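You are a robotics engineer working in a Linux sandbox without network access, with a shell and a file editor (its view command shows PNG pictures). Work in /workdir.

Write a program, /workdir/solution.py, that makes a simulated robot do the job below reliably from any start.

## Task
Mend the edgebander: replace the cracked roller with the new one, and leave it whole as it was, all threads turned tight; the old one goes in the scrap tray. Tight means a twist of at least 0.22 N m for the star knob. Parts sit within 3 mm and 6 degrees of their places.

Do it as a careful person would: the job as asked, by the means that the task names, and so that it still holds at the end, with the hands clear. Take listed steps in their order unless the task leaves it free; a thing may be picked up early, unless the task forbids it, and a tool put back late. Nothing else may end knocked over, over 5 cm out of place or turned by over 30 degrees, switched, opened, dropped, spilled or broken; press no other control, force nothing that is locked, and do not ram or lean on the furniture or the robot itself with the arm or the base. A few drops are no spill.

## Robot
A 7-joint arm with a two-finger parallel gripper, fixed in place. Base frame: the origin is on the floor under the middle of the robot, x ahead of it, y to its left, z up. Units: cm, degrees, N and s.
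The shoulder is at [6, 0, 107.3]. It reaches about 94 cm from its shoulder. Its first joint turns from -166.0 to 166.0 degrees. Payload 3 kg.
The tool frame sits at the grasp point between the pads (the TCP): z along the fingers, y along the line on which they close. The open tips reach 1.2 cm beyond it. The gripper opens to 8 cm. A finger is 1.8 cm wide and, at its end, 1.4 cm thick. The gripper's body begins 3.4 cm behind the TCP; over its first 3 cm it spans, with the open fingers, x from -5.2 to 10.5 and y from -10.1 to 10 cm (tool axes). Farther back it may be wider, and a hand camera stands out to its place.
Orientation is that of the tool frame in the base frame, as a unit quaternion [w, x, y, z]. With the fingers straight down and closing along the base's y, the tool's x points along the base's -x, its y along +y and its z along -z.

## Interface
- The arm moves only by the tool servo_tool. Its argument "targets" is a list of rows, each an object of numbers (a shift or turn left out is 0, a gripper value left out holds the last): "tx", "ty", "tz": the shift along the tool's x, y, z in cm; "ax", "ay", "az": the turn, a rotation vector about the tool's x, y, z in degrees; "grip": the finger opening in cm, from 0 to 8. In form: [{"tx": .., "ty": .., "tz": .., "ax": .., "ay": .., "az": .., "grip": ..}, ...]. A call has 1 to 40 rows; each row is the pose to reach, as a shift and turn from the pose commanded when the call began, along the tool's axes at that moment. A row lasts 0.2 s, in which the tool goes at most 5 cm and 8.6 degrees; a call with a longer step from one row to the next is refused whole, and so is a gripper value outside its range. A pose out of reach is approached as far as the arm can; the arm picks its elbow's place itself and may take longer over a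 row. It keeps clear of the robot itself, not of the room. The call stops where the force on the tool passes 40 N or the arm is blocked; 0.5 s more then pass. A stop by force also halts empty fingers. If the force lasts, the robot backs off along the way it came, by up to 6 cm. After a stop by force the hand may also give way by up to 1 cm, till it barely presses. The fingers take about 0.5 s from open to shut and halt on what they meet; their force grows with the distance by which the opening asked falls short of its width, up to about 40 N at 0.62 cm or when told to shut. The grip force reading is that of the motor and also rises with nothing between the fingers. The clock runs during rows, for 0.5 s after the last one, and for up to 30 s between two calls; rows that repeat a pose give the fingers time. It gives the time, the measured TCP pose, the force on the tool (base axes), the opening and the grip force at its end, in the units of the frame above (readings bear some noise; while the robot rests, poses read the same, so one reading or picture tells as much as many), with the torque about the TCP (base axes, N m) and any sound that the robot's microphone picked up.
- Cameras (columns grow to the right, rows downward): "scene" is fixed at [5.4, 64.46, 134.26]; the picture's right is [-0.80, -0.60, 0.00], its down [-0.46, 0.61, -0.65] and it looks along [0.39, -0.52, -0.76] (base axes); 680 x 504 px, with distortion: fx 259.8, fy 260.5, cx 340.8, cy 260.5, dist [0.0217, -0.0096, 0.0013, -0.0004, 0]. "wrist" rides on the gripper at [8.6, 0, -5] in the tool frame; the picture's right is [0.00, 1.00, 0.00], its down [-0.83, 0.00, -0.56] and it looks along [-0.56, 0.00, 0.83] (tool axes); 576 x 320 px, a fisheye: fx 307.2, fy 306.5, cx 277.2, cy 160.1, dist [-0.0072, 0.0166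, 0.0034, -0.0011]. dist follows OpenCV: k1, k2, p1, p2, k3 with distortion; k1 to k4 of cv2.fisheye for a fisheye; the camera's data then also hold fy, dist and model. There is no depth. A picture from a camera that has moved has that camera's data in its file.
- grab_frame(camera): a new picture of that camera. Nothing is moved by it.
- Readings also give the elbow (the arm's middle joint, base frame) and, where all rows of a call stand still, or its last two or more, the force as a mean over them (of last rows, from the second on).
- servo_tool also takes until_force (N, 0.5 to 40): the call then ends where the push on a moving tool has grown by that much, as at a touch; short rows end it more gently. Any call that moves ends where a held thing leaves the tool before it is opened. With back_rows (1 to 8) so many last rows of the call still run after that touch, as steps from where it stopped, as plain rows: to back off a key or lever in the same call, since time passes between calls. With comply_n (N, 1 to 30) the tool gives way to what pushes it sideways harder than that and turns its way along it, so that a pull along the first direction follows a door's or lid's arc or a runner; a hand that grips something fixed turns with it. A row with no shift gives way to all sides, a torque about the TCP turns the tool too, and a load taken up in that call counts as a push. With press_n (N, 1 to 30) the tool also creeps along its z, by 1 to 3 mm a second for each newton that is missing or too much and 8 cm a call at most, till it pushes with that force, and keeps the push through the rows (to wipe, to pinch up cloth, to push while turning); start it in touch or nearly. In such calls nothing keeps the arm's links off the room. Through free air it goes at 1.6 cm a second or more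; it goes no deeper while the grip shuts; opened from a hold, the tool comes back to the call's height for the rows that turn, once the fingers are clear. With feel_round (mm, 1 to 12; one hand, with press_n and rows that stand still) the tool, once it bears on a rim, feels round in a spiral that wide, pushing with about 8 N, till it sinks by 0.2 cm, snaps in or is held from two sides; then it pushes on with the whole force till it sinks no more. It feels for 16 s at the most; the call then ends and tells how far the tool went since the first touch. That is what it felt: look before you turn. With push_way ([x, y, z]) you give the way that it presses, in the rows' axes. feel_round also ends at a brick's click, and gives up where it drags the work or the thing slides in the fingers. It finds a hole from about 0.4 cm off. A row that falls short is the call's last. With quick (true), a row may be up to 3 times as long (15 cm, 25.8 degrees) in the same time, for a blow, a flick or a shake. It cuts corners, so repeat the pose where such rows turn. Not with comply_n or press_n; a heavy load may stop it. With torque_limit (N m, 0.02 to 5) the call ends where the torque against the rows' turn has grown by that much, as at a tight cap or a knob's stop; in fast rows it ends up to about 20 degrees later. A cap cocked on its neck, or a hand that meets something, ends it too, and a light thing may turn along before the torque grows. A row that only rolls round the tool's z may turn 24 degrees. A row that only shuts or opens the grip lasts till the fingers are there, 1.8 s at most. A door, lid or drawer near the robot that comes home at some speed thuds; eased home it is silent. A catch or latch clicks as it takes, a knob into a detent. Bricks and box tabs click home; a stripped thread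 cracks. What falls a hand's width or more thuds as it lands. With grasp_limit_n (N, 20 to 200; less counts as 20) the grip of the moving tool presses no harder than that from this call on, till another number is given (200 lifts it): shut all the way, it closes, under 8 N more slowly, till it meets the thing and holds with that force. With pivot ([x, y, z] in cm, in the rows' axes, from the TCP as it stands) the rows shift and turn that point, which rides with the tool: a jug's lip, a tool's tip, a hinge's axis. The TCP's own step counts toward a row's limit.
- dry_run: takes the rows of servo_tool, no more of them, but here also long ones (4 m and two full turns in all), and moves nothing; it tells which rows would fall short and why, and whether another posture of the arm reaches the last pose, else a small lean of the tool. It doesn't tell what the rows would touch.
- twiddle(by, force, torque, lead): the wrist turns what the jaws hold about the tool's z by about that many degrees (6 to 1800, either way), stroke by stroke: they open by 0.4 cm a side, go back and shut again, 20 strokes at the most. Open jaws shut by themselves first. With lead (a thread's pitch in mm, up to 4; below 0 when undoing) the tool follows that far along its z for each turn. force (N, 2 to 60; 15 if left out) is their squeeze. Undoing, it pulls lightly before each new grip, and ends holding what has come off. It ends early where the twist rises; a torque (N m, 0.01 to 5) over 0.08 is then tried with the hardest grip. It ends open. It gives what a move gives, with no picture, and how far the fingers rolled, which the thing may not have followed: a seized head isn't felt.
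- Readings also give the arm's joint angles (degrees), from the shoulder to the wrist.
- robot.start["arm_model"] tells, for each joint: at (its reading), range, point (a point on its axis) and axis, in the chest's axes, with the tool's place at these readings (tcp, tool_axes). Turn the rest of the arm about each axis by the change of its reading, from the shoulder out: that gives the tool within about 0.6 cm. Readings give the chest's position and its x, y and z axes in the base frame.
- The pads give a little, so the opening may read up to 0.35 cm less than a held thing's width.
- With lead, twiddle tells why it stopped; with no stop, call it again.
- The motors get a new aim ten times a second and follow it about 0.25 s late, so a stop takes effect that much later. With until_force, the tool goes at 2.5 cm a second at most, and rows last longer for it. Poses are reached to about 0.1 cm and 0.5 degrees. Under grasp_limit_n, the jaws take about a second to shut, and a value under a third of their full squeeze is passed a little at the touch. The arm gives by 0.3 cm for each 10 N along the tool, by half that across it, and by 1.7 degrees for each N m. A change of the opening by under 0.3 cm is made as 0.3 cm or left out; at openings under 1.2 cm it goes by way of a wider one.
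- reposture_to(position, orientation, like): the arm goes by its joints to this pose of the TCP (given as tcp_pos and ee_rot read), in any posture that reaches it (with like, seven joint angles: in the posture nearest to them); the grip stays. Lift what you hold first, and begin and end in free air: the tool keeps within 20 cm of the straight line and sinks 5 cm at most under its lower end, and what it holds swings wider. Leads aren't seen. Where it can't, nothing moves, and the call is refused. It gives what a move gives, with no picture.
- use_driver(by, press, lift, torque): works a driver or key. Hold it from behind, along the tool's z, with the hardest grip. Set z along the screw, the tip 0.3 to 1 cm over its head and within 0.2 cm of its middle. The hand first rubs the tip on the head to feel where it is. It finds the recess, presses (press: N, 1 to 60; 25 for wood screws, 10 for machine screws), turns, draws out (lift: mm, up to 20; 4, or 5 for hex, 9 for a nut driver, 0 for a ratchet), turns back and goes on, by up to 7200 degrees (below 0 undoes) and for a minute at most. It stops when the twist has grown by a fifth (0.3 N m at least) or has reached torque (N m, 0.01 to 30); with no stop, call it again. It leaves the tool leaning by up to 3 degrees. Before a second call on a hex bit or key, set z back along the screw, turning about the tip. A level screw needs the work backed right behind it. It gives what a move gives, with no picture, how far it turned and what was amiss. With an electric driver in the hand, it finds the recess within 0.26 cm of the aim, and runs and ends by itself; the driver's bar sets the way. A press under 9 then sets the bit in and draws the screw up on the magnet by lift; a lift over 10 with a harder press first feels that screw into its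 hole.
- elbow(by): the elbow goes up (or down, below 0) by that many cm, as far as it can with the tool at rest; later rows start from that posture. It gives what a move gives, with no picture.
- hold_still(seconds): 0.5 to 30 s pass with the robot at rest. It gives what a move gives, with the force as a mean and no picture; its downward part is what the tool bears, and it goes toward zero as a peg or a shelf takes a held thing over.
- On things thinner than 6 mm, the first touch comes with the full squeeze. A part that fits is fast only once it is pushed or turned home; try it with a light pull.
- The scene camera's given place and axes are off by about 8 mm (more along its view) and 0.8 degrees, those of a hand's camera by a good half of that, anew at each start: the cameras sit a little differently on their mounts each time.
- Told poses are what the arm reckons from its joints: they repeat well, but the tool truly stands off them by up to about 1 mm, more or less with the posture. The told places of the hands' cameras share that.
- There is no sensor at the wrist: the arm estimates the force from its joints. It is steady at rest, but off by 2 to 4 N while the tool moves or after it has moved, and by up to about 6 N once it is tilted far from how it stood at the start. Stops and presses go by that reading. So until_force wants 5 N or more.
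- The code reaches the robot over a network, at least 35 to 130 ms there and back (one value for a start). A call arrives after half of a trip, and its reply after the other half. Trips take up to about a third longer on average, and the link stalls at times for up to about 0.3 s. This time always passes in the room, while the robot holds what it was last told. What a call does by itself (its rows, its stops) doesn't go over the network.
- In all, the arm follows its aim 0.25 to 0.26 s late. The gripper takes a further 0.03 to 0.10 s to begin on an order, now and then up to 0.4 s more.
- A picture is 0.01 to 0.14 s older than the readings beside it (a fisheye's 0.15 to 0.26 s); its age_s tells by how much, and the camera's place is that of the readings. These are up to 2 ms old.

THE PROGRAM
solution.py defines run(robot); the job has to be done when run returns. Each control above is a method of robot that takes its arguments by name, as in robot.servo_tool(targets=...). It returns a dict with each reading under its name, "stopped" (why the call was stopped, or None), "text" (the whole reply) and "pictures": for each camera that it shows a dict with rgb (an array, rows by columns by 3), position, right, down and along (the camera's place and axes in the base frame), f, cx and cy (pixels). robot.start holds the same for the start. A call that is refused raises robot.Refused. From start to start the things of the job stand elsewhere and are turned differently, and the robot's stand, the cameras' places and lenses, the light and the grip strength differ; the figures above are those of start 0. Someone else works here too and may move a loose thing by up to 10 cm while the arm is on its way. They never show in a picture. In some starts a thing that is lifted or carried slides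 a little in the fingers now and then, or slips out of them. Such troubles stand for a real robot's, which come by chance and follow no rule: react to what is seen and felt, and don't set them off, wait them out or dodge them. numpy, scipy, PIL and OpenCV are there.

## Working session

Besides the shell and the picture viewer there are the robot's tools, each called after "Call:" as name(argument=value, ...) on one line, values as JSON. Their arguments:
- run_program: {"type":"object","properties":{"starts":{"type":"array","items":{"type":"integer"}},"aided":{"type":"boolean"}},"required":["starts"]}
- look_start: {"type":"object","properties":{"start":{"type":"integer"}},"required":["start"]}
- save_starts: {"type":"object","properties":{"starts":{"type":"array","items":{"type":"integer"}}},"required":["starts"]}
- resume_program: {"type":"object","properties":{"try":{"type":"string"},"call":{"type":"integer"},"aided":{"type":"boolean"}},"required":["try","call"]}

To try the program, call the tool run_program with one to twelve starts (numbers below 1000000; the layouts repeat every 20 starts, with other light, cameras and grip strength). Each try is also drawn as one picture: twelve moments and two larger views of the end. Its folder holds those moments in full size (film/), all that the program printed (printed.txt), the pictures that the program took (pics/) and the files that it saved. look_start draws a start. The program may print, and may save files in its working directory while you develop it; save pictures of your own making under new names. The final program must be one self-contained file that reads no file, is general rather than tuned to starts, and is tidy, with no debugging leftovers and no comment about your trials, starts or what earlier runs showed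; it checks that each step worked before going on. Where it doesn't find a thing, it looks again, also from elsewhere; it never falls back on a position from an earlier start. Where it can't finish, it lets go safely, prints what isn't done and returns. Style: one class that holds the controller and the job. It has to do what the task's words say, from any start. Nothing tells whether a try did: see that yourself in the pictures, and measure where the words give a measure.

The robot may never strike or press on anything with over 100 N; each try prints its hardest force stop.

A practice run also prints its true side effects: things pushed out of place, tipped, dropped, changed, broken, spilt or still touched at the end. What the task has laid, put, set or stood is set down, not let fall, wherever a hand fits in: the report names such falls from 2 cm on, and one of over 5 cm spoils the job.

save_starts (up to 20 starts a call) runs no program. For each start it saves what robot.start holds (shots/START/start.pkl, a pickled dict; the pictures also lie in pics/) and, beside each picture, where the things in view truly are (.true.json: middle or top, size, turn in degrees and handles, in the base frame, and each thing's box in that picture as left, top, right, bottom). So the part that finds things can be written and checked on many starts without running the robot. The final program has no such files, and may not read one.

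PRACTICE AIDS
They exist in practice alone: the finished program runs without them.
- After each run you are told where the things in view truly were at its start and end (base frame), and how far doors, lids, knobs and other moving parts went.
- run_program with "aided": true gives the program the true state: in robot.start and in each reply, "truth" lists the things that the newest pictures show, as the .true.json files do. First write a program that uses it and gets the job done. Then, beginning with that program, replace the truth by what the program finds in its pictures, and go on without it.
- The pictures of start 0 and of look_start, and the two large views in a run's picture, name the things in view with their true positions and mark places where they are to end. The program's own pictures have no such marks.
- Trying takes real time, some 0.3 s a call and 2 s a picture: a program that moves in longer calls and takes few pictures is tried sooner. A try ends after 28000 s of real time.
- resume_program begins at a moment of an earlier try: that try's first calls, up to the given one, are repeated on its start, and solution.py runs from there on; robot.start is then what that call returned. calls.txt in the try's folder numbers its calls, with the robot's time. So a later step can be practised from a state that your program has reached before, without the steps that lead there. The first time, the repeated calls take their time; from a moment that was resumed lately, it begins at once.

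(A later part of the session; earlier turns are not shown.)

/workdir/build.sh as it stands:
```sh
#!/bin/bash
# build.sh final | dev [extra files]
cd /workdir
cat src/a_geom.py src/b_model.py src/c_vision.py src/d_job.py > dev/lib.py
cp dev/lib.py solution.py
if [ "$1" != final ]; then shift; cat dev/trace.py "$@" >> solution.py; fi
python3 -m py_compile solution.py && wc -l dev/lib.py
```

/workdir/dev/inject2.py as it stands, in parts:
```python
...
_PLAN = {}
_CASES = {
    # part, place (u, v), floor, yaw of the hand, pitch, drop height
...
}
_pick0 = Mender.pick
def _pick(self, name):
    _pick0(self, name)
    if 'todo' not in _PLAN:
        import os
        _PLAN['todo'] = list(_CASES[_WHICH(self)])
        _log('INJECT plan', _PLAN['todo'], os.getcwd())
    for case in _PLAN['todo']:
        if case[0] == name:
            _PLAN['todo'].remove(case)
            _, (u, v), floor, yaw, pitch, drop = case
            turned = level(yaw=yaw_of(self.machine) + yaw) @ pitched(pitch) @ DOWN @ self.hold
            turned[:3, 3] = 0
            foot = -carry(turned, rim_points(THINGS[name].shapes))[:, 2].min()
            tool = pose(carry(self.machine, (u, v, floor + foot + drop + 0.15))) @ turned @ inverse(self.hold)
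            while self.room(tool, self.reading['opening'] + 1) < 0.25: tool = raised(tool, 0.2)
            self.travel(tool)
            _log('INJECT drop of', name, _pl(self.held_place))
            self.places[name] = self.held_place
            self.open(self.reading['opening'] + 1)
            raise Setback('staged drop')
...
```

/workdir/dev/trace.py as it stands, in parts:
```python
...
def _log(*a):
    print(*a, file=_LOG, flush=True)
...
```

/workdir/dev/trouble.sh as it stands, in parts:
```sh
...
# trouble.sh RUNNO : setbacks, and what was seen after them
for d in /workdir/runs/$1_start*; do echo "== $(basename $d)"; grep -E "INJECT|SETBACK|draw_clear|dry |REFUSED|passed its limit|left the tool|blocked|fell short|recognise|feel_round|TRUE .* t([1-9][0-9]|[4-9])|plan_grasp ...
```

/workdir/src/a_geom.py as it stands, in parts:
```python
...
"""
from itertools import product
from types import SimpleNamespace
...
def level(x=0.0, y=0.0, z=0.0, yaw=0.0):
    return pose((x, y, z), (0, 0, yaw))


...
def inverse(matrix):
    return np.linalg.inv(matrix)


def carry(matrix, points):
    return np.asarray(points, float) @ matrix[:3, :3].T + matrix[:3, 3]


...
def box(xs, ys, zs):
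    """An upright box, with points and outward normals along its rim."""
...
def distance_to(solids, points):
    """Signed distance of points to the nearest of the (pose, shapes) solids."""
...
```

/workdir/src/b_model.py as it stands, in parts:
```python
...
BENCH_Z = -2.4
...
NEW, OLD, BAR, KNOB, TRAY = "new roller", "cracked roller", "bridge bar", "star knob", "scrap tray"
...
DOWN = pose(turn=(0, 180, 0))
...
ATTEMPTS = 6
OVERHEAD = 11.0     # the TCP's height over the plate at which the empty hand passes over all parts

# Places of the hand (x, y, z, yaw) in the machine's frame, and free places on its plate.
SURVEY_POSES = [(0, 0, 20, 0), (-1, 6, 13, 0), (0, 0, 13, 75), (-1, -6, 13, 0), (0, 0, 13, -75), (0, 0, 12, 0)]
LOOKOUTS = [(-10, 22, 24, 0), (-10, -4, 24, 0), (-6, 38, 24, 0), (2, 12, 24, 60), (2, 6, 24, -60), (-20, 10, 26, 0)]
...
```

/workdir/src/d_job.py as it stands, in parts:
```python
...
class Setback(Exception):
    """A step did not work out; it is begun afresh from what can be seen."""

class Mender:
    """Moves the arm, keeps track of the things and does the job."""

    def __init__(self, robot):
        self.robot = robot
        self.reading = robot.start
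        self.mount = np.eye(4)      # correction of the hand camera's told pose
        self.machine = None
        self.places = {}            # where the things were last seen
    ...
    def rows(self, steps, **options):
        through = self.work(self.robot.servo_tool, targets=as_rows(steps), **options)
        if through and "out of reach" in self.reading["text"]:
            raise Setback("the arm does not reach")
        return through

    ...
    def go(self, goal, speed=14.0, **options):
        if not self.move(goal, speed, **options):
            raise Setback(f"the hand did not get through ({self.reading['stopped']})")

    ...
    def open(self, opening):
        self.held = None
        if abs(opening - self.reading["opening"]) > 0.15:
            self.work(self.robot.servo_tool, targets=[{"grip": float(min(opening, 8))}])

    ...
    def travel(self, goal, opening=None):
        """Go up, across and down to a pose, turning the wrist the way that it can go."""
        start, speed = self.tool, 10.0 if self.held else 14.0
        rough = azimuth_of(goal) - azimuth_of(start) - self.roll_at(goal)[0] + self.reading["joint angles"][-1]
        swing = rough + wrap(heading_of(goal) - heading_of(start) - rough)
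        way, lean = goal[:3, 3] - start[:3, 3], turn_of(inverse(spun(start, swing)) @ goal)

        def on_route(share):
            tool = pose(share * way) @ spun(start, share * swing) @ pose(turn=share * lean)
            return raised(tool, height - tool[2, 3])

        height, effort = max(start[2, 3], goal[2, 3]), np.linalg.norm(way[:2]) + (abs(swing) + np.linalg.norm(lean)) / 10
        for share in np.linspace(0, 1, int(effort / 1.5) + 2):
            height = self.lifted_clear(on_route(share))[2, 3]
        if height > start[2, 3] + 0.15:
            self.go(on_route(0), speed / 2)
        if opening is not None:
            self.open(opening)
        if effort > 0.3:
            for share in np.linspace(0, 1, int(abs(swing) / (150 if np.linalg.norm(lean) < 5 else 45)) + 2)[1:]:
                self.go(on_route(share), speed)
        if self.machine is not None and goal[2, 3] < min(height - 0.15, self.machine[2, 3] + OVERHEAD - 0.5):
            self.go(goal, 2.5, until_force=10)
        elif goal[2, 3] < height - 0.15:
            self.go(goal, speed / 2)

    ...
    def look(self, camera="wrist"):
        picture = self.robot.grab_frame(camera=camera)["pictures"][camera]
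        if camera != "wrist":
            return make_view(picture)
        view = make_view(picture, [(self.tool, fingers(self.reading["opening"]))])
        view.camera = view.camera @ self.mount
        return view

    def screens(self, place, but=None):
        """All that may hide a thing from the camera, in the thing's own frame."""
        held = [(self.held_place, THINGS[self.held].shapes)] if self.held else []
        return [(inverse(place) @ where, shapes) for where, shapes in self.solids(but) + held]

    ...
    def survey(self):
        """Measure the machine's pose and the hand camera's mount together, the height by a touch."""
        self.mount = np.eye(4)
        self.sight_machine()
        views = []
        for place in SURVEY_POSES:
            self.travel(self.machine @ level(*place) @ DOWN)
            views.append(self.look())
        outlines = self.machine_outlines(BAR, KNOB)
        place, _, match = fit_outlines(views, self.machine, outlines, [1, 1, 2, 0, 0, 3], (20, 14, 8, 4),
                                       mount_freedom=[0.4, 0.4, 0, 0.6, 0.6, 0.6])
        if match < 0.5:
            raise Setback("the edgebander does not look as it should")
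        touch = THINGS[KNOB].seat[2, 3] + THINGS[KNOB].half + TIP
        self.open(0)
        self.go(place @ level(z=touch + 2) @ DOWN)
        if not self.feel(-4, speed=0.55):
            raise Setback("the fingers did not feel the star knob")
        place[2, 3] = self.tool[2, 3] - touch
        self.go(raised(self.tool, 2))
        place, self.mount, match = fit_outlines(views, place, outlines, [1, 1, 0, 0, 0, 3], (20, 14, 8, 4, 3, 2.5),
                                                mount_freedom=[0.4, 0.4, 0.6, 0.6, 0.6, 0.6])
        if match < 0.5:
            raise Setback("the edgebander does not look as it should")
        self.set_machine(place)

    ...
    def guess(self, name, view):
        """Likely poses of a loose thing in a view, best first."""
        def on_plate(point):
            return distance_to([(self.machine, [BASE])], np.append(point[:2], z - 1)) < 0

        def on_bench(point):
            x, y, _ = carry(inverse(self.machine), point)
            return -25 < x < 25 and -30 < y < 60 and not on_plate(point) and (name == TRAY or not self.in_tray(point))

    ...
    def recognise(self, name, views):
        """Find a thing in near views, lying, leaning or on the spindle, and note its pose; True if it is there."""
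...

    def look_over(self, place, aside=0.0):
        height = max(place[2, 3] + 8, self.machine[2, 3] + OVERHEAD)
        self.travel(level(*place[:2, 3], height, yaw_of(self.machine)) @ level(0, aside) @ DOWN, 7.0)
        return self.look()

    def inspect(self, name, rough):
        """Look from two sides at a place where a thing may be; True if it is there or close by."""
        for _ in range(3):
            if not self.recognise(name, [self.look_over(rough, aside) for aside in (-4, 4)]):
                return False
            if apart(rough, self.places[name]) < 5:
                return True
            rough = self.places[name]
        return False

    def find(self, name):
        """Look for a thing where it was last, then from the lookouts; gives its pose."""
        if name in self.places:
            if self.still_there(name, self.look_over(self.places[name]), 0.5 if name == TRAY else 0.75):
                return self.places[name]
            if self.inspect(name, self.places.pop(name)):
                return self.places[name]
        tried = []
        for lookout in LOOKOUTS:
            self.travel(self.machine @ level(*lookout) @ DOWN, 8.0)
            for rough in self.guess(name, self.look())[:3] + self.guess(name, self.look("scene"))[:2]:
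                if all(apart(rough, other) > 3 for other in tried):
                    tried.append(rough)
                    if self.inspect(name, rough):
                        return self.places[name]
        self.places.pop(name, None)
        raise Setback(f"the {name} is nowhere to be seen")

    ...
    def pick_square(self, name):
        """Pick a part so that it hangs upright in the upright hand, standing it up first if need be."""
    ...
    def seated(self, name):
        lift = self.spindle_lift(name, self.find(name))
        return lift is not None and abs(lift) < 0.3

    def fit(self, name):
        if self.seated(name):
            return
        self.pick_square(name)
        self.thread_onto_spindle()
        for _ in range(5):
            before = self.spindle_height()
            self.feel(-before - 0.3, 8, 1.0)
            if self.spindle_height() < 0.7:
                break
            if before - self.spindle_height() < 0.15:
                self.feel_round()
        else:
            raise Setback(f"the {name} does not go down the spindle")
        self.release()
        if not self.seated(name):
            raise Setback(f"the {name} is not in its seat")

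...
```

Call:
run_program(starts=[120,121,122,123,124,125], aided=true)

```text
start 120: the program ran to its end; ended at 796 s after 331 calls; force stops 0; side effects: none; picture: runs/018_start120/film.png
truly, at the start (base frame, cm): roller middle [14.7, 56.3, 76.1], turned -36.0 degrees; bridge bar middle [40.4, 46.0, 81.6], turned -45.0 degrees; star knob middle [38.6, 44.3, 83.2], turned -45.0 degrees; cracked roller middle [38.6, 44.3, 78.9], turned -45.0 degrees; scrap top [21.0, 65.1, 74.4], turned 125.0 degrees; scrap tray middle [21.0, 65.1, 75.4], turned 125.0 degrees; screw foot middle [48.3, 24.6, 75.6], turned -45.0 degrees
truly, at the end (base frame, cm): roller middle [38.6, 44.3, 78.9], turned 122.0 degrees; bridge bar middle [40.3, 46.0, 81.6], turned 135.0 degrees; star knob middle [38.6, 44.3, 83.2], turned 132.0 degrees; cracked roller middle [21.0, 65.3, 76.5], turned -45.0 degrees; scrap top [21.0, 65.1, 74.4], turned 125.0 degrees; scrap tray middle [21.0, 65.1, 75.4], turned 125.0 degrees; edgebander leaflet middle [48.4, 73.8, 87.3], turned -27.0 degrees
Setback in the step 'take off the bridge bar': staged drop.
Setback in the step 'take off the bridge bar': the bridge bar lay too close to something.
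Setback in the step 'fit the new roller': staged drop.
The edgebander is mended.

start 121: the program ran to its end; ended at 735 s after 310 calls; force stops 0; side effects: eb knob on the floor; picture: runs/018_start121/film.png
truly, at the start (base frame, cm): roller middle [12.5, 42.8, 76.1], turned -105.0 degrees; bridge bar middle [36.8, 35.4, 81.6], turned -45.0 degrees; star knob middle [35.1, 33.7, 83.2], turned -45.0 degrees; cracked roller middle [35.1, 33.7, 78.9], turned -45.0 degrees; scrap top [7.0, 62.2, 74.4], turned -45.0 degrees; screw foot middle [50.8, 20.0, 75.6], turned -45.0 degrees; screw foot middle [44.8, 13.9, 75.6], turned -45.0 degrees; screw foot middle [56.8, 26.0, 75.6], turned -45.0 degrees; leg socket middle [56.7, 14.0, 75.7], turned -47.0 degrees; leg socket middle [50.7, 8.0, 75.7], turned -51.0 degrees; leg socket middle [62.7, 20.0, 75.7], turned -43.0 degrees; screw foot middle [62.8, 32.0, 75.6], turned -45.0 degrees; leg socket middle [68.7, 26.0, 75.7], turned -39.0 degrees
truly, at the end (base frame, cm): roller middle [12.5, 42.8, 76.1], turned -105.0 degrees; bridge bar middle [36.8, 35.4, 81.6], turned -45.0 degrees; star knob middle [21.5, -14.7, 1.1], turned -127.0 degrees; cracked roller middle [35.1, 33.7, 78.9], turned -45.0 degrees; scrap top [7.0, 62.2, 74.4], turned -45.0 degrees; screw foot middle [44.8, 13.9, 75.6], turned -45.0 degrees; screw foot middle [50.8, 20.0, 75.6], turned -45.0 degrees; leg socket middle [50.7, 8.0, 75.7], turned -51.0 degrees; screw foot middle [56.8, 26.0, 75.6], turned -45.0 degrees; leg socket middle [56.7, 14.0, 75.7], turned -47.0 degrees; leg socket middle [62.7, 20.0, 75.7], turned -43.0 degrees; screw foot middle [62.8, 32.0, 75.6], turned -45.0 degrees
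Setback in the step 'take off the star knob': staged drop.
Setback in the step 'take off the star knob': the star knob is nowhere to be seen.
Setback in the step 'take off the star knob': the star knob is nowhere to be seen.
Setback in the step 'take off the star knob': the arm does not reach.
While letting go: the arm does not reach.
Setback in the step 'take off the star knob': the arm does not reach.
While letting go: the arm does not reach.
Setback in the step 'take off the star knob': the arm does not reach.
While letting go: the arm does not reach.
Not done: take off the star knob; take off the bridge bar; put the cracked roller in the scrap tray; fit the new roller; fit the bridge bar; screw the star knob tight; see that the cracked roller is still in the tray.

start 122: the program ran to its end; ended at 373 s after 120 calls; force stops 1, the hardest at 56 N; side effects: eb knob on the floor; picture: runs/018_start122/film.png
truly, at the start (base frame, cm): roller middle [26.0, 51.9, 76.1], turned 153.0 degrees; bridge bar middle [47.4, 39.0, 81.6], turned -45.0 degrees; star knob middle [45.7, 37.2, 83.2], turned -45.0 degrees; cracked roller middle [45.7, 37.2, 78.9], turned -45.0 degrees; scrap top [17.7, 65.8, 74.4], turned -45.0 degrees; screw foot middle [55.4, 17.5, 75.6], turned -45.0 degrees; leg socket middle [61.3, 11.5, 75.7], turned -51.0 degrees; screw foot middle [61.4, 23.5, 75.6], turned -45.0 degrees
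truly, at the end (base frame, cm): roller middle [26.0, 51.9, 76.1], turned 153.0 degrees; bridge bar middle [47.4, 39.0, 81.6], turned -45.0 degrees; cracked roller middle [45.7, 37.2, 78.9], turned -45.0 degrees; scrap top [17.7, 65.8, 74.4], turned -45.0 degrees; edgebander leaflet middle [39.2, 86.4, 87.3], turned -49.0 degrees; scrap tray middle [17.7, 65.8, 75.4], turned -45.0 degrees
Setback in the step 'take off the star knob': staged drop.
Setback in the step 'take off the star knob': the hand did not get through (stopped in row 4: the force on the tool passed its limit at 56 N (the readings are from after the stop); the commanded pose is now the measured one).
Setback in the step 'take off the star knob': the arm does not reach.
Setback in the step 'take off the star knob': the arm does not reach.
Setback in the step 'take off the star knob': the arm does not reach.
Setback in the step 'take off the star knob': the arm does not reach.
Not done: take off the star knob; take off the bridge bar; put the cracked roller in the scrap tray; fit the new roller; fit the bridge bar; screw the star knob tight; see that the cracked roller is still in the tray.

start 123: the program ran to its end; ended at 919 s after 415 calls; force stops 0; side effects: none; picture: runs/018_start123/film.png
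truly, at the start (base frame, cm): roller middle [14.6, 43.3, 76.1], turned -104.0 degrees; bridge bar middle [40.4, 39.0, 81.6], turned -45.0 degrees; star knob middle [38.6, 37.2, 83.2], turned -45.0 degrees; cracked roller middle [38.6, 37.2, 78.9], turned -45.0 degrees; scrap top [12.7, 56.7, 74.4], turned -124.0 degrees; screw foot middle [48.3, 17.5, 75.6], turned -45.0 degrees; screw foot middle [54.3, 23.5, 75.6], turned -45.0 degrees; leg socket middle [54.2, 11.5, 75.7], turned -51.0 degrees; leg socket middle [60.2, 17.5, 75.7], turned -47.0 degrees; screw foot middle [60.3, 29.5, 75.6], turned -45.0 degrees; leg socket middle [66.3, 23.5, 75.7], turned -43.0 degrees; screw foot middle [66.3, 35.5, 75.6], turned -45.0 degrees; leg socket middle [72.3, 29.6, 75.7], turned -39.0 degrees
truly, at the end (base frame, cm): roller middle [38.6, 37.2, 78.9], turned -127.0 degrees; bridge bar middle [40.3, 39.0, 81.6], turned -45.0 degrees; star knob middle [38.6, 37.2, 83.2], turned 131.0 degrees; cracked roller middle [12.8, 56.8, 76.5], turned -45.0 degrees; scrap top [12.7, 56.7, 74.4], turned -124.0 degrees; scrap tray middle [12.7, 56.7, 75.4], turned -124.0 degrees; edgebander leaflet middle [46.2, 68.5, 87.3], turned -43.0 degrees
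Setback in the step 'take off the bridge bar': staged drop.
Setback in the step 'take off the bridge bar': the bridge bar lay too close to something.
Setback in the step 'fit the new roller': staged drop.
Setback in the step 'fit the new roller': the new roller lay too close to something.
Setback in the step 'fit the bridge bar': the bridge bar slipped out of the fingers.
Setback in the step 'fit the bridge bar': the bridge bar slipped out of the fingers.
The edgebander is mended.

start 124: the program ran to its end; ended at 952 s after 416 calls; force stops 0; side effects: none; picture: runs/018_start124/film.png
truly, at the start (base frame, cm): roller middle [53.2, -29.0, 76.1], turned 127.0 degrees; bridge bar middle [35.4, -43.9, 81.6], turned -135.0 degrees; star knob middle [33.7, -42.1, 83.2], turned -135.0 degrees; cracked roller middle [33.7, -42.1, 78.9], turned -135.0 degrees; scrap top [62.2, -14.1, 74.4], turned -135.0 degrees; scrap tray middle [62.2, -14.1, 75.4], turned -135.0 degrees
truly, at the end (base frame, cm): roller middle [33.6, -42.2, 78.9], turned 129.0 degrees; bridge bar middle [35.4, -43.9, 81.6], turned -135.0 degrees; star knob middle [33.7, -42.1, 83.2], turned 40.0 degrees; cracked roller middle [62.6, -14.4, 76.5], turned -61.0 degrees; scrap top [62.2, -14.1, 74.4], turned -135.0 degrees; scrap tray middle [62.2, -14.1, 75.4], turned -135.0 degrees; edgebander leaflet middle [73.8, -46.5, 87.3], turned -116.0 degrees
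Setback in the step 'take off the star knob': staged drop.
Setback in the step 'put the cracked roller in the scrap tray': staged drop.
Setback in the step 'put the cracked roller in the scrap tray': the cracked roller lay too close to something.
Setback in the step 'put the cracked roller in the scrap tray': the cracked roller lay too close to something.
Setback in the step 'put the cracked roller in the scrap tray': the cracked roller lay too close to something.
Setback in the step 'put the cracked roller in the scrap tray': the arm does not reach.
Setback in the step 'fit the new roller': the new roller is no longer where it was.
The edgebander is mended.

start 125: the program ran to its end; ended at 431 s after 167 calls; force stops 0; side effects: eb knob on the floor; picture: runs/018_start125/film.png
truly, at the start (base frame, cm): roller middle [24.3, 54.0, 76.1], turned -152.0 degrees; bridge bar middle [47.4, 46.0, 81.6], turned -45.0 degrees; star knob middle [45.7, 44.3, 83.2], turned -45.0 degrees; cracked roller middle [45.7, 44.3, 78.9], turned -45.0 degrees; scrap top [15.9, 63.4, 74.4], turned 171.0 degrees; screw foot middle [55.4, 24.5, 75.6], turned -45.0 degrees; scrap tray middle [15.9, 63.4, 75.4], turned 171.0 degrees; screw foot middle [61.4, 30.5, 75.6], turned -45.0 degrees
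truly, at the end (base frame, cm): roller middle [24.3, 54.0, 76.1], turned -152.0 degrees; bridge bar middle [47.4, 46.0, 81.6], turned -45.0 degrees; star knob middle [30.6, 29.9, 1.5], turned -57.0 degrees; cracked roller middle [45.7, 44.3, 78.9], turned -45.0 degrees; scrap top [15.9, 63.4, 74.4], turned 171.0 degrees; leg socket middle [79.3, 36.6, 75.7], turned -39.0 degrees; screw foot middle [73.4, 42.6, 75.6], turned -45.0 degrees; leg socket middle [73.3, 30.6, 75.7], turned -43.0 degrees; screw foot middle [67.4, 36.6, 75.6], turned -45.0 degrees; leg socket middle [67.3, 24.6, 75.7], turned -47.0 degrees; screw foot middle [61.4, 30.5, 75.6], turned -45.0 degrees; leg socket middle [61.3, 18.6, 75.7], turned -51.0 degrees; screw foot middle [55.4, 24.5, 75.6], turned -45.0 degrees; cupboard legs leaflet middle [107.0, 34.2, 87.3], turned -45.0 degrees; cupboard floor middle [85.6, 12.8, 74.9], turned -45.0 degrees; edgebander leaflet middle [61.5, 76.0, 87.3], turned -41.0 degrees
Setback in the step 'take off the star knob': staged drop.
Setback in the step 'take off the star knob': the star knob is no longer where it was.
Setback in the step 'take off the star knob': the arm does not reach.
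Setback in the step 'take off the star knob': the arm does not reach.
Setback in the step 'take off the star knob': the arm does not reach.
Setback in the step 'take off the star knob': the arm does not reach.
Not done: take off the star knob; take off the bridge bar; put the cracked roller in the scrap tray; fit the new roller; fit the bridge bar; screw the star knob tight; see that the cracked roller is still in the tray.
```

```bash
cd /workdir && grep -A34 "INJECT drop" runs/018_start122/log.txt | cut -c1-250 | grep -v "^   measure" | head -44; grep -B8 -A8 -m1 "does not reach" runs/018_start125/log.txt | cut -c1-300
```

```text
INJECT drop of star knob (-11.97 10.07 4.27 y71.7 t50.0)
      #73 servo t285  (-11.42 10.39 4.82 y30.1 t50.1) o4.03 F[-2.2, -1.8, 0.2] Tz0.32 q7 3  
SETBACK in take_off : staged drop
let_go []
      #74 servo t287  (-11.45 10.34 11.02 y30.1 t50.0) o4.03 F[0.7, -0.8, -2.0] Tz-0.11 q7 1  heard: thud, thud
take_off [star knob]
pick [star knob]
find [star knob]
      #75 servo t288  (-11.47 10.35 12.27 y30.1 t50.1) o4.03 F[0.8, -2.6, -0.8] Tz-0.10 q7 0  
      #76 servo t289  (-11.47 10.35 12.27 y30.1 t50.1) o7.03 F[0.7, -2.6, -0.8] Tz-0.09 q7 0  
      #77 servo t292  (-11.89 10.09 12.27 y0.1 t0.1) o7.03 F[-0.9, -0.6, -1.5] Tz0.07 q7 11  
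      #78 pic 20 wrist TRUE star knob [-29.11  45.97 -74.94] y37 t90
inspect [star knob (-11.97 10.07 4.27 y71.7 t50.0)]
      #79 servo t294  (-12.04 6.07 12.27 y0.1 t0.1) o7.03 F[-0.9, -0.3, -2.1] Tz0.04 q7 5  
      #80 pic 21 wrist
      #81 servo t296  (-11.92 14.11 12.24 y0.1 t0.1) o7.03 F[0.8, -1.4, -0.2] Tz0.15 q7 18  
      #82 pic 22 wrist
   recognise star knob (9.45 -27.29 -0.84 y140.3 t90.0)
      #83 servo t304  (9.30 -31.34 12.34 y0.1 t0.1) o7.03 F[-1.1, -0.8, -0.6] Tz-0.12 q7 -20  
      #84 servo t305  (9.49 -31.34 11.03 y0.1 t0.1) o7.03 F[-1.5, -2.1, -1.5] Tz0.09 q7 -20  
      #85 pic 23 wrist
      #86 servo t307  (9.49 -23.27 11.01 y-0.4 t0.1) o7.03 F[0.2, 0.3, -1.7] Tz0.04 q7 -13  
   measure star knob 0.69 (17.41 -27.76 -1.26 y-24.5 t0.0)
   measure star knob 0.37 (-7.97 -27.53 -1.26 y-15.9 t0.0)
   measure star knob 0.74 (17.61 -27.86 -1.37 y-39.0 t3.4)
   measure star knob 0.57 (17.35 -27.52 -1.31 y-92.6 t63.7)
   measure star knob 0.68 (18.84 -28.28 -1.89 y80.6 t73.9)
   measure star knob 0.40 (-8.17 -27.68 -1.45 y-15.8 t13.4)
   recognise star knob (17.41 -27.76 -1.26 y-24.5 t0.0)
      #157 servo t419  (16.34 -31.09 11.04 y0.0 t0.4) o7.01 F[0.4, 1.8, -0.2] Tz0.05 q7 -18  
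SETBACK in inspect : the arm does not reach
let_go []
      #158 servo t420  (16.35 -31.02 13.02 y-0.1 t0.4) o7.01 F[-0.5, 2.1, -1.4] Tz-0.20 q7 -18  
take_off [star knob]
pick [star knob]
find [star knob]
      #159 servo t421  (17.40 -27.78 13.02 y0.0 t0.2) o7.01 F[1.5, 2.0, -0.3] Tz0.03 q7 -15  
      #160 servo t422  (17.43 -27.75 11.02 y0.0 t0.3) o7.01 F[1.1, 3.8, 2.0] Tz0.09 q7 -15  
      #161 pic 47 wrist
```

```bash
cd /workdir && grep -B7 -A3 "passed its limit" runs/018_start122/log.txt | cut -c1-200 | head -14; for s in 120 123 124; do echo "== $s"; grep -E "INJECT drop|SETBACK|^draw_clear|press_n.: 8|plan_grasp (none|.* t[1-9][0-9])|^set_down.* t[1-9][0-9]|TRUE .* t([1-9][0-9])|recognise.*NO|dry " runs/018_start$s/log.txt | sed 's/^ *//' | cut -c1-140 | uniq -w 12; done
```

```text
   measure star knob 0.38 (24.21 38.81 -1.25 y-32.4 t0.0)
   measure star knob 0.38 (24.00 39.24 -1.25 y-138.8 t180.0)
   measure star knob 0.63 (23.21 37.31 -0.31 y-83.2 t94.4)
   measure star knob 0.44 (24.04 38.07 -1.51 y55.3 t76.3)
   measure star knob 0.47 (24.04 39.12 -1.67 y-20.3 t18.1)
   measure star knob 0.40 (23.86 37.12 -0.53 y-179.2 t118.4)
   recognise star knob (23.54 38.24 -0.85 y162.9 t90.0)
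      #111 servo t360  (24.48 18.59 12.30 y-3.6 t2.3) o7.00 F[0.2, -2.1, -2.8] Tz0.06 q7 19 STOP stopped in row 4: the force on the tool passed its limit at 56 N (the readings are from after the stop)
SETBACK in inspect : the hand did not get through (stopped in row 4: the force on the tool passed its limit at 56 N (the readings are from after the stop); the commanded pose is now the measured one)
let_go []
      #112 servo t362  (24.48 18.31 14.40 y-3.1 t2.1) o7.00 F[0.6, -1.8, -1.8] Tz0.00 q7 19  
take_off [star knob]
== 120
dry would fall short: row 1 (row 1: joint 7 at its end (1 is at the shoulder); short by 11.5 cm and 97.0 degrees; another po
INJECT drop of bridge bar (-5.15 9.97 3.24 y90.0 t0.3)
SETBACK in take_off : staged drop
plan_grasp none
draw_clear [bridge bar]
#126 servo t343 {'press_n': 8} (-7.40 7.66 2.17 y0.2 t0.2) o0.00 F[1.0, 4.5, 7.8] Tz-0.06 q7 39  
SETBACK in pick : the bridge bar lay too close to something
INJECT drop of new roller (-12.94 14.01 1.12 y-56.9 t49.6)
SETBACK in fit : staged drop
#213 pic 45 wrist TRUE roller [-11.13  14.    -0.35] y-2 t90
plan_grasp [(-12.17 14.10 0.01 y178.0 t50.0) 6.20]
#246 pic 51 wrist TRUE roller [-6.11 15.08  2.05] y168 t180
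#267 pic 55 wrist TRUE roller [ 0.02 -0.03  2.45] y167 t180
== 123
dry would fall short: row 1 (row 1: joint 7 at its end (1 is at the shoulder); short by 11.1 cm and 101.0 degrees; another p
INJECT drop of bridge bar (-10.91 7.99 0.81 y90.1 t0.5)
SETBACK in take_off : staged drop
plan_grasp none
draw_clear [bridge bar]
#112 servo t351 {'press_n': 8} (-14.17 7.91 -0.22 y-0.1 t0.3) o0.00 F[2.0, 3.2, 8.2] Tz0.08 q7 -35  
SETBACK in pick : the bridge bar lay too close to something
INJECT drop of new roller (-12.51 8.02 2.34 y32.8 t49.9)
SETBACK in fit : staged drop
#199 pic 45 wrist TRUE roller [-12.35   9.88  -0.34] y89 t90
plan_grasp none
draw_clear [new roller]
#221 servo t501 {'press_n': 8} (-14.84 12.18 3.24 y0.0 t0.6) o0.00 F[0.6, -2.7, 5.4] Tz-0.02 q7 -17  
SETBACK in pick : the new roller lay too close to something
#226 pic 51 wrist TRUE roller [-15.17  10.46  -0.34] y-96 t90
plan_grasp [(-15.11 11.38 0.00 y83.2 t40.0) 6.20]
dry would fall short: row 1 (row 1: joint 6 at its end (1 is at the shoulder); short by 0.7 cm and 9.0 degrees; another post
SETBACK in thread_onto_spindle : the bridge bar slipped out of the fingers
#313 pic 70 wrist TRUE bridge bar [-6.29  2.51  0.46] y-19 t180
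SETBACK in thread_onto_spindle : the bridge bar slipped out of the fingers
#343 pic 78 wrist TRUE bridge bar [-6.78  2.44  0.46] y-23 t180
#378 pic 87 wrist TRUE bridge bar [2.47 0.08 5.16] y-0 t180
== 124
INJECT drop of star knob (3.97 -7.07 5.66 y42.3 t50.2)
SETBACK in take_off : staged drop
plan_grasp [(2.86 -8.30 2.12 y-42.7 t15.0) 5.40]
INJECT drop of cracked roller (4.03 -6.98 3.98 y19.5 t49.4)
SETBACK in scrap_old_roller : staged drop
#158 pic 35 wrist TRUE cracked roller [ 5.7  -6.38  2.14] y21 t90
plan_grasp none
draw_clear [cracked roller]
#182 servo t460 {'press_n': 8} (7.54 -6.23 6.03 y-0.0 t0.3) o0.00 F[-0.8, -0.1, 8.7] Tz-0.26 q7 -7  
SETBACK in pick : the cracked roller lay too close to something
#187 pic 40 wrist TRUE cracked roller [ 5.27 -5.39  2.14] y21 t90
plan_grasp none
draw_clear [cracked roller]
#207 servo t495 {'press_n': 8} (7.79 -7.89 5.70 y0.2 t0.5) o0.00 F[-1.8, -1.5, 6.7] Tz-0.19 q7 -10  
SETBACK in pick : the cracked roller lay too close to something
#212 pic 45 wrist TRUE cracked roller [ 5.41 -5.82  2.14] y24 t90
plan_grasp none
draw_clear [cracked roller]
#229 servo t525 {'press_n': 8} (7.93 -8.31 5.82 y-0.3 t0.1) o0.00 F[-1.5, -0.4, 7.6] Tz-0.17 q7 -10  
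SETBACK in pick : the cracked roller lay too close to something
#234 pic 48 wrist TRUE cracked roller [ 6.4  -7.51  2.14] y25 t90
plan_grasp [(7.38 -6.91 2.40 y24.5 t50.0) 6.20]
SETBACK in set_down : the arm does not reach
dry would fall short: row 1 (row 1: joint 6 at its end (1 is at the shoulder); short by 3.5 cm and 0.0 degrees; another post
SETBACK in pick : the new roller is no longer where it was
```

```bash
cd /workdir && grep -B22 -A3 -m1 "bridge bar slipped" runs/018_start123/log.txt | cut -c1-170; grep -A14 "#112 servo" runs/018_start123/log.txt | cut -c1-150 | grep -E "TRUE|measure|plan"; grep -B9 -A14 "arm does not reach" runs/018_start124/log.txt | cut -c1-150
```

```text
find [bridge bar]
      #295 servo t607  (-6.32 4.00 11.06 y0.0 t0.0) o6.97 F[1.1, -0.1, -1.4] Tz0.15 q7 -19  
      #296 pic 66 wrist
   measure bridge bar 0.97 (-6.32 4.00 0.43 y160.7 t0.1)
pick [bridge bar]
find [bridge bar]
      #297 pic 67 wrist
   measure bridge bar 0.97 (-6.32 3.98 0.41 y160.6 t0.1)
   plan_grasp [(-6.32 3.98 1.31 y-19.4 t0.0) 5.20]
      #299 servo t609  (-6.31 4.00 11.06 y0.0 t0.0) o5.17 F[0.9, -0.1, -1.3] Tz0.15 q7 -19  
      #300 servo t610  (-6.32 3.97 11.05 y-19.3 t0.2) o5.17 F[-0.4, -0.2, -1.5] Tz0.06 q7 -4  
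      #301 servo t613 {'until_force': 10} (-6.30 3.95 6.82 y-19.8 t0.0) o5.17 F[1.0, 0.8, 0.9] Tz0.27 q7 -8  
      #302 pic 68 wrist
   measure bridge bar 0.98 (-6.32 3.99 0.42 y160.5 t0.1)
      #303 servo t615 {'until_force': 8} (-6.40 4.00 3.86 y-19.2 t0.0) o5.17 F[-0.1, 1.0, 0.1] Tz0.17 q7 -13  
      #304 pic 69 wrist
   measure bridge bar 0.98 (-6.31 3.99 0.45 y160.6 t0.1)
      #305 servo t618 {'until_force': 8} (-6.30 3.98 1.32 y-19.6 t0.1) o5.17 F[-1.3, 0.6, -0.6] Tz0.13 q7 -17  
      #306 servo t620  (-6.30 3.98 1.33 y-19.6 t0.1) o3.12 F[-1.3, 0.5, -0.6] Tz0.11 q7 -17  
      #307 servo t621 {'until_force': 15} (-6.27 4.00 2.32 y-19.6 t0.1) o3.12 F[-0.8, -0.2, -2.7] Tz-0.04 q7 -15  
thread_onto_spindle []
      #308 servo t623  (-6.31 4.00 9.49 y-19.6 t0.5) o0.00 F[-0.4, -0.4, -1.9] Tz-0.03 q7 -4 STOP stopped in row 9: the held thing left the tool; the commanded pose is no
SETBACK in thread_onto_spindle : the bridge bar slipped out of the fingers
let_go []
      #309 servo t624  (-6.34 4.07 11.49 y-19.6 t0.5) o0.00 F[-0.9, 0.5, -1.8] Tz-0.03 q7 -2  
fit [bridge bar]
      #117 pic 27 wrist TRUE bridge bar [-14.33   8.05  -1.94] y90 t0
   measure bridge bar 0.00 (-10.92 7.94 -1.93 y90.3 t0.0)
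      #252 servo t561  (7.29 -7.04 2.48 y23.8 t50.5) o6.19 F[0.8, -1.7, -1.7] Tz-0.46 q7 -22  
      #253 servo t562  (7.29 -6.94 2.39 y24.5 t49.8) o6.19 F[1.0, -1.7, -1.2] Tz-0.32 q7 -22  
      #254 servo t564  (7.28 -6.97 2.41 y24.9 t49.6) o4.18 F[1.3, -2.3, -1.5] Tz-0.31 q7 -22  
      #255 servo t565 {'until_force': 15} (7.35 -6.99 3.40 y24.9 t49.6) o4.18 F[1.8, -0.4, -2.5] Tz-0.39 q7 -22  
park []
set_down [(-6.20 -9.50 2.10 y-0.1 t0.2)]
      #257 servo t569  (7.29 -6.99 7.91 y24.9 t49.6) o4.18 F[1.1, -1.7, -1.5] Tz-0.59 q7 -24  
      #258 servo t573  (-6.45 -9.48 7.75 y-0.1 t40.5) o4.18 F[1.8, -3.1, -0.7] Tz-0.02 q7 -31  
      #259 servo t575 {'until_force': 10} (-6.51 -9.49 6.16 y-0.1 t40.5) o4.18 F[1.4, -1.9, -1.4] Tz-0.18 q7 -46  
SETBACK in set_down : the arm does not reach
let_go []
park []
      dry would fall short: row 1 (row 1: joint 6 at its end (1 is at the shoulder); short by 3.5 cm and 0.0 degrees; another post
      dry would fall short: row 1 (row 1: joint 6 at its end (1 is at the shoulder); short by 4.3 cm and 0.0 degrees; another post
      dry would fall short: row 1 (row 1: joint 6 at its end (1 is at the shoulder); short by 3.4 cm and 0.0 degrees; another post
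      dry would fall short: row 1 (row 1: joint 6 at its end (1 is at the shoulder); short by 4.3 cm and 0.0 degrees; another post
      dry would fall short: row 1 (row 1: joint 6 at its end (1 is at the shoulder); short by 6.5 cm and 0.0 degrees; another post
      dry would fall short: row 1 (row 1: joint 6 at its end (1 is at the shoulder); short by 6.5 cm and 0.0 degrees; another post
set_down [(-6.20 -9.50 2.10 y44.9 t0.2)]
      #267 servo t580  (-6.37 -9.69 6.13 y45.0 t40.2) o4.18 F[1.4, -0.6, 0.1] Tz0.02 q7 -71  
      #268 servo t581 {'until_force': 10} (-6.38 -9.76 4.64 y45.0 t40.2) o4.18 F[1.5, -1.3, -0.2] Tz0.05 q7 -72  
      #269 servo t584 {'until_force': 6.0} (-6.42 -9.77 3.26 y45.0 t40.2) o4.18 F[1.2, -1.4, 1.2] Tz0.04 q7 -72 STOP stopped in row 13: the force on t
      #270 servo t585  (-6.41 -9.68 3.24 y45.0 t40.2) o5.38 F[1.6, -1.8, 1.0] Tz0.03 q7 -72  
      #271 servo t587  (-6.46 -9.74 6.18 y45.0 t40.2) o5.38 F[-0.1, -1.3, 0.0] Tz-0.06 q7 -71  
```

```bash
cd /workdir && python3 - <<'EOF'
def rep(a,b):
    global s
    assert s.count(a)==1, (s.count(a), a)
    s=s.replace(a,b)
p='src/a_geom.py'; s=open(p).read()
rep('from itertools import','from contextlib import suppress\nfrom itertools import')
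open(p,'w').write(s)
p='src/b_model.py'; s=open(p).read()
rep('''OVERHEAD = 11.0     # the TCP's height over the plate at which the empty hand passes over all parts
''','''OVERHEAD = 11.0     # the TCP's height over the plate at which the empty hand passes over all parts
REAR = 11.0         # behind this x of the machine's frame the hand may meet the leaflet's stand
WORKPLACE = box((-25, 23), (-18, 58), (-9, 9))     # what lies beyond belongs to other jobs
''')
open(p,'w').write(s)
p='src/d_job.py'; s=open(p).read()
rep('''class Mender:''','''class OutOfReach(Setback):
    """The arm went as far as it can and fell short."""


class Mender:''')
rep('raise Setback("the arm does not reach")','raise OutOfReach("the arm does not reach")')
rep('start, speed = self.tool, 10.0 if self.held else 14.0','start, speed = self.tool, 7.0 if self.held else 14.0')
rep('''                self.go(on_route(share), speed)
''','''                self.go(on_route(share), speed, **guard)
''')
rep('''        if effort > 0.3:
''','''        behind = self.machine is not None and (inverse(self.machine) @ goal)[0, 3] > REAR + 2
        guard = {"until_force": 10} if behind else {}
        if effort > 0.3:
''')
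rep('''        for place in SURVEY_POSES:
            self.travel(self.machine @ level(*place) @ DOWN)
            views.append(self.look())
''','')
rep('''        views = []
        outlines''','''        views = [self.look_from(*place) for place in SURVEY_POSES]
        outlines''')
rep('''    def screens(self''','''    def look_from(self, x, y, z, yaw=0.0):
        """A picture with the hand at a place in the machine's frame, or as near to it as it may go."""
        with suppress(OutOfReach):
            self.travel(self.machine @ level(min(x, REAR), y, z, yaw) @ DOWN, 8.0)
        return self.look()

    def look_over(self, place, aside=0.0):
        x, y, z = (inverse(self.machine) @ place)[:3, 3]
        return self.look_from(x, y + aside, max(z + 8, OVERHEAD))

    def screens(self''')
a=s.index('    def look_over(self, place, aside=0.0):\n        height'); b=s.index('    def inspect')
s=s[:a]+s[b:]
rep('''            self.travel(self.machine @ level(*lookout) @ DOWN, 8.0)
            for rough in self.guess(name, self.look())[:3] +''','''            for rough in self.guess(name, self.look_from(*lookout))[:3] +''')
rep('''            x, y, _ = carry(inverse(self.machine), point)
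            return -25 < x < 25 and -30 < y < 60 and not on_plate(point) and''','''            ours = distance_to([(self.machine, [WORKPLACE])], point) < 0
            return ours and not on_plate(point) and''')
rep('''        if self.seated(name):
            return
        self.pick_square(name)''','''        self.pick_square(name)''')
open(p,'w').write(s)
EOF
grep -c "recognise.*NO" runs/01[237]_start*/log.txt | grep -v ":0"; grep -h "^   recognise new roller" runs/01[2347]_start*/log.txt | awk '{print $4,$5}' | sort -u | tr '\n' ';'
cat > /tmp/cases.py <<'EOF'
_CASES = {
    0: [(KNOB, (-5, -7), 0, 180, 50, 0.0), (NEW, (14.5, 30), BENCH_Z, 0, 0, 0.0)],
    1: [(BAR, (11.4, 0), BENCH_Z, 90, 0, 1.0), (KNOB, (-6, 10), 0, 180, 50, 3)],
    2: [(OLD, (-6, 10), 0, 90, 50, 0.6), (KNOB, (-6, 0), 0, 160, 45, 6)],
    3: [(NEW, (-14, 25), BENCH_Z, 45, 50, 0.6), (KNOB, (-6, -8), 0, 120, 50, 2)],
    4: [(KNOB, (-11, 5), BENCH_Z, 180, 50, 2), (BAR, (-1, -3.6), 0, 0, 0, 3)],
    5: [(KNOB, (-6, 12), 0, 200, 30, 7), (BAR, (4, -7), 0, 80, 30, 4)],
}
EOF
python3 - <<'EOF'
s=open('/workdir/dev/inject2.py').read()
a=s.index('_CASES = {'); b=s.index('_pick0 =')
s=s[:a]+open('/tmp/cases.py').read()+s[b:]
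s=s.replace("            self.travel(tool)\n","            try: self.travel(tool)\n            except Setback as e: _log('INJECT travel', e)\n")
open('/workdir/dev/inject2.py','w').write(s)
EOF
./build.sh dev dev/inject2.py
```

```text
(-0.03 -0.01;(-0.71 26.12;(-0.83 26.16;(-10.21 25.43;(-10.39 21.17;(-10.88 31.41;(-10.88 31.42;(-10.92 9.30;(-11.06 29.30;(-11.46 7.82;(-11.75 24.78;(-12.51 21.37;(-2.64 25.36;(-2.65 25.37;(-3.46 28.11;(-3.55 28.11;(-3.64 24.30;(-8.14 22.02;(-8.17 36.79;(-8.17 36.80;(-8.34 25.35;(-8.45 25.33;(-9.08 36.26;(-9.24 36.19;(-9.53 22.38;(-9.94 30.65;(12.34 22.39;(12.36 22.33;(12.46 20.94;(12.48 20.93;(2.74 25.36;(4.39 23.18;(4.43 23.27;(4.43 23.30;(5.78 24.37;(5.79 24.35;1107 dev/lib.py
```

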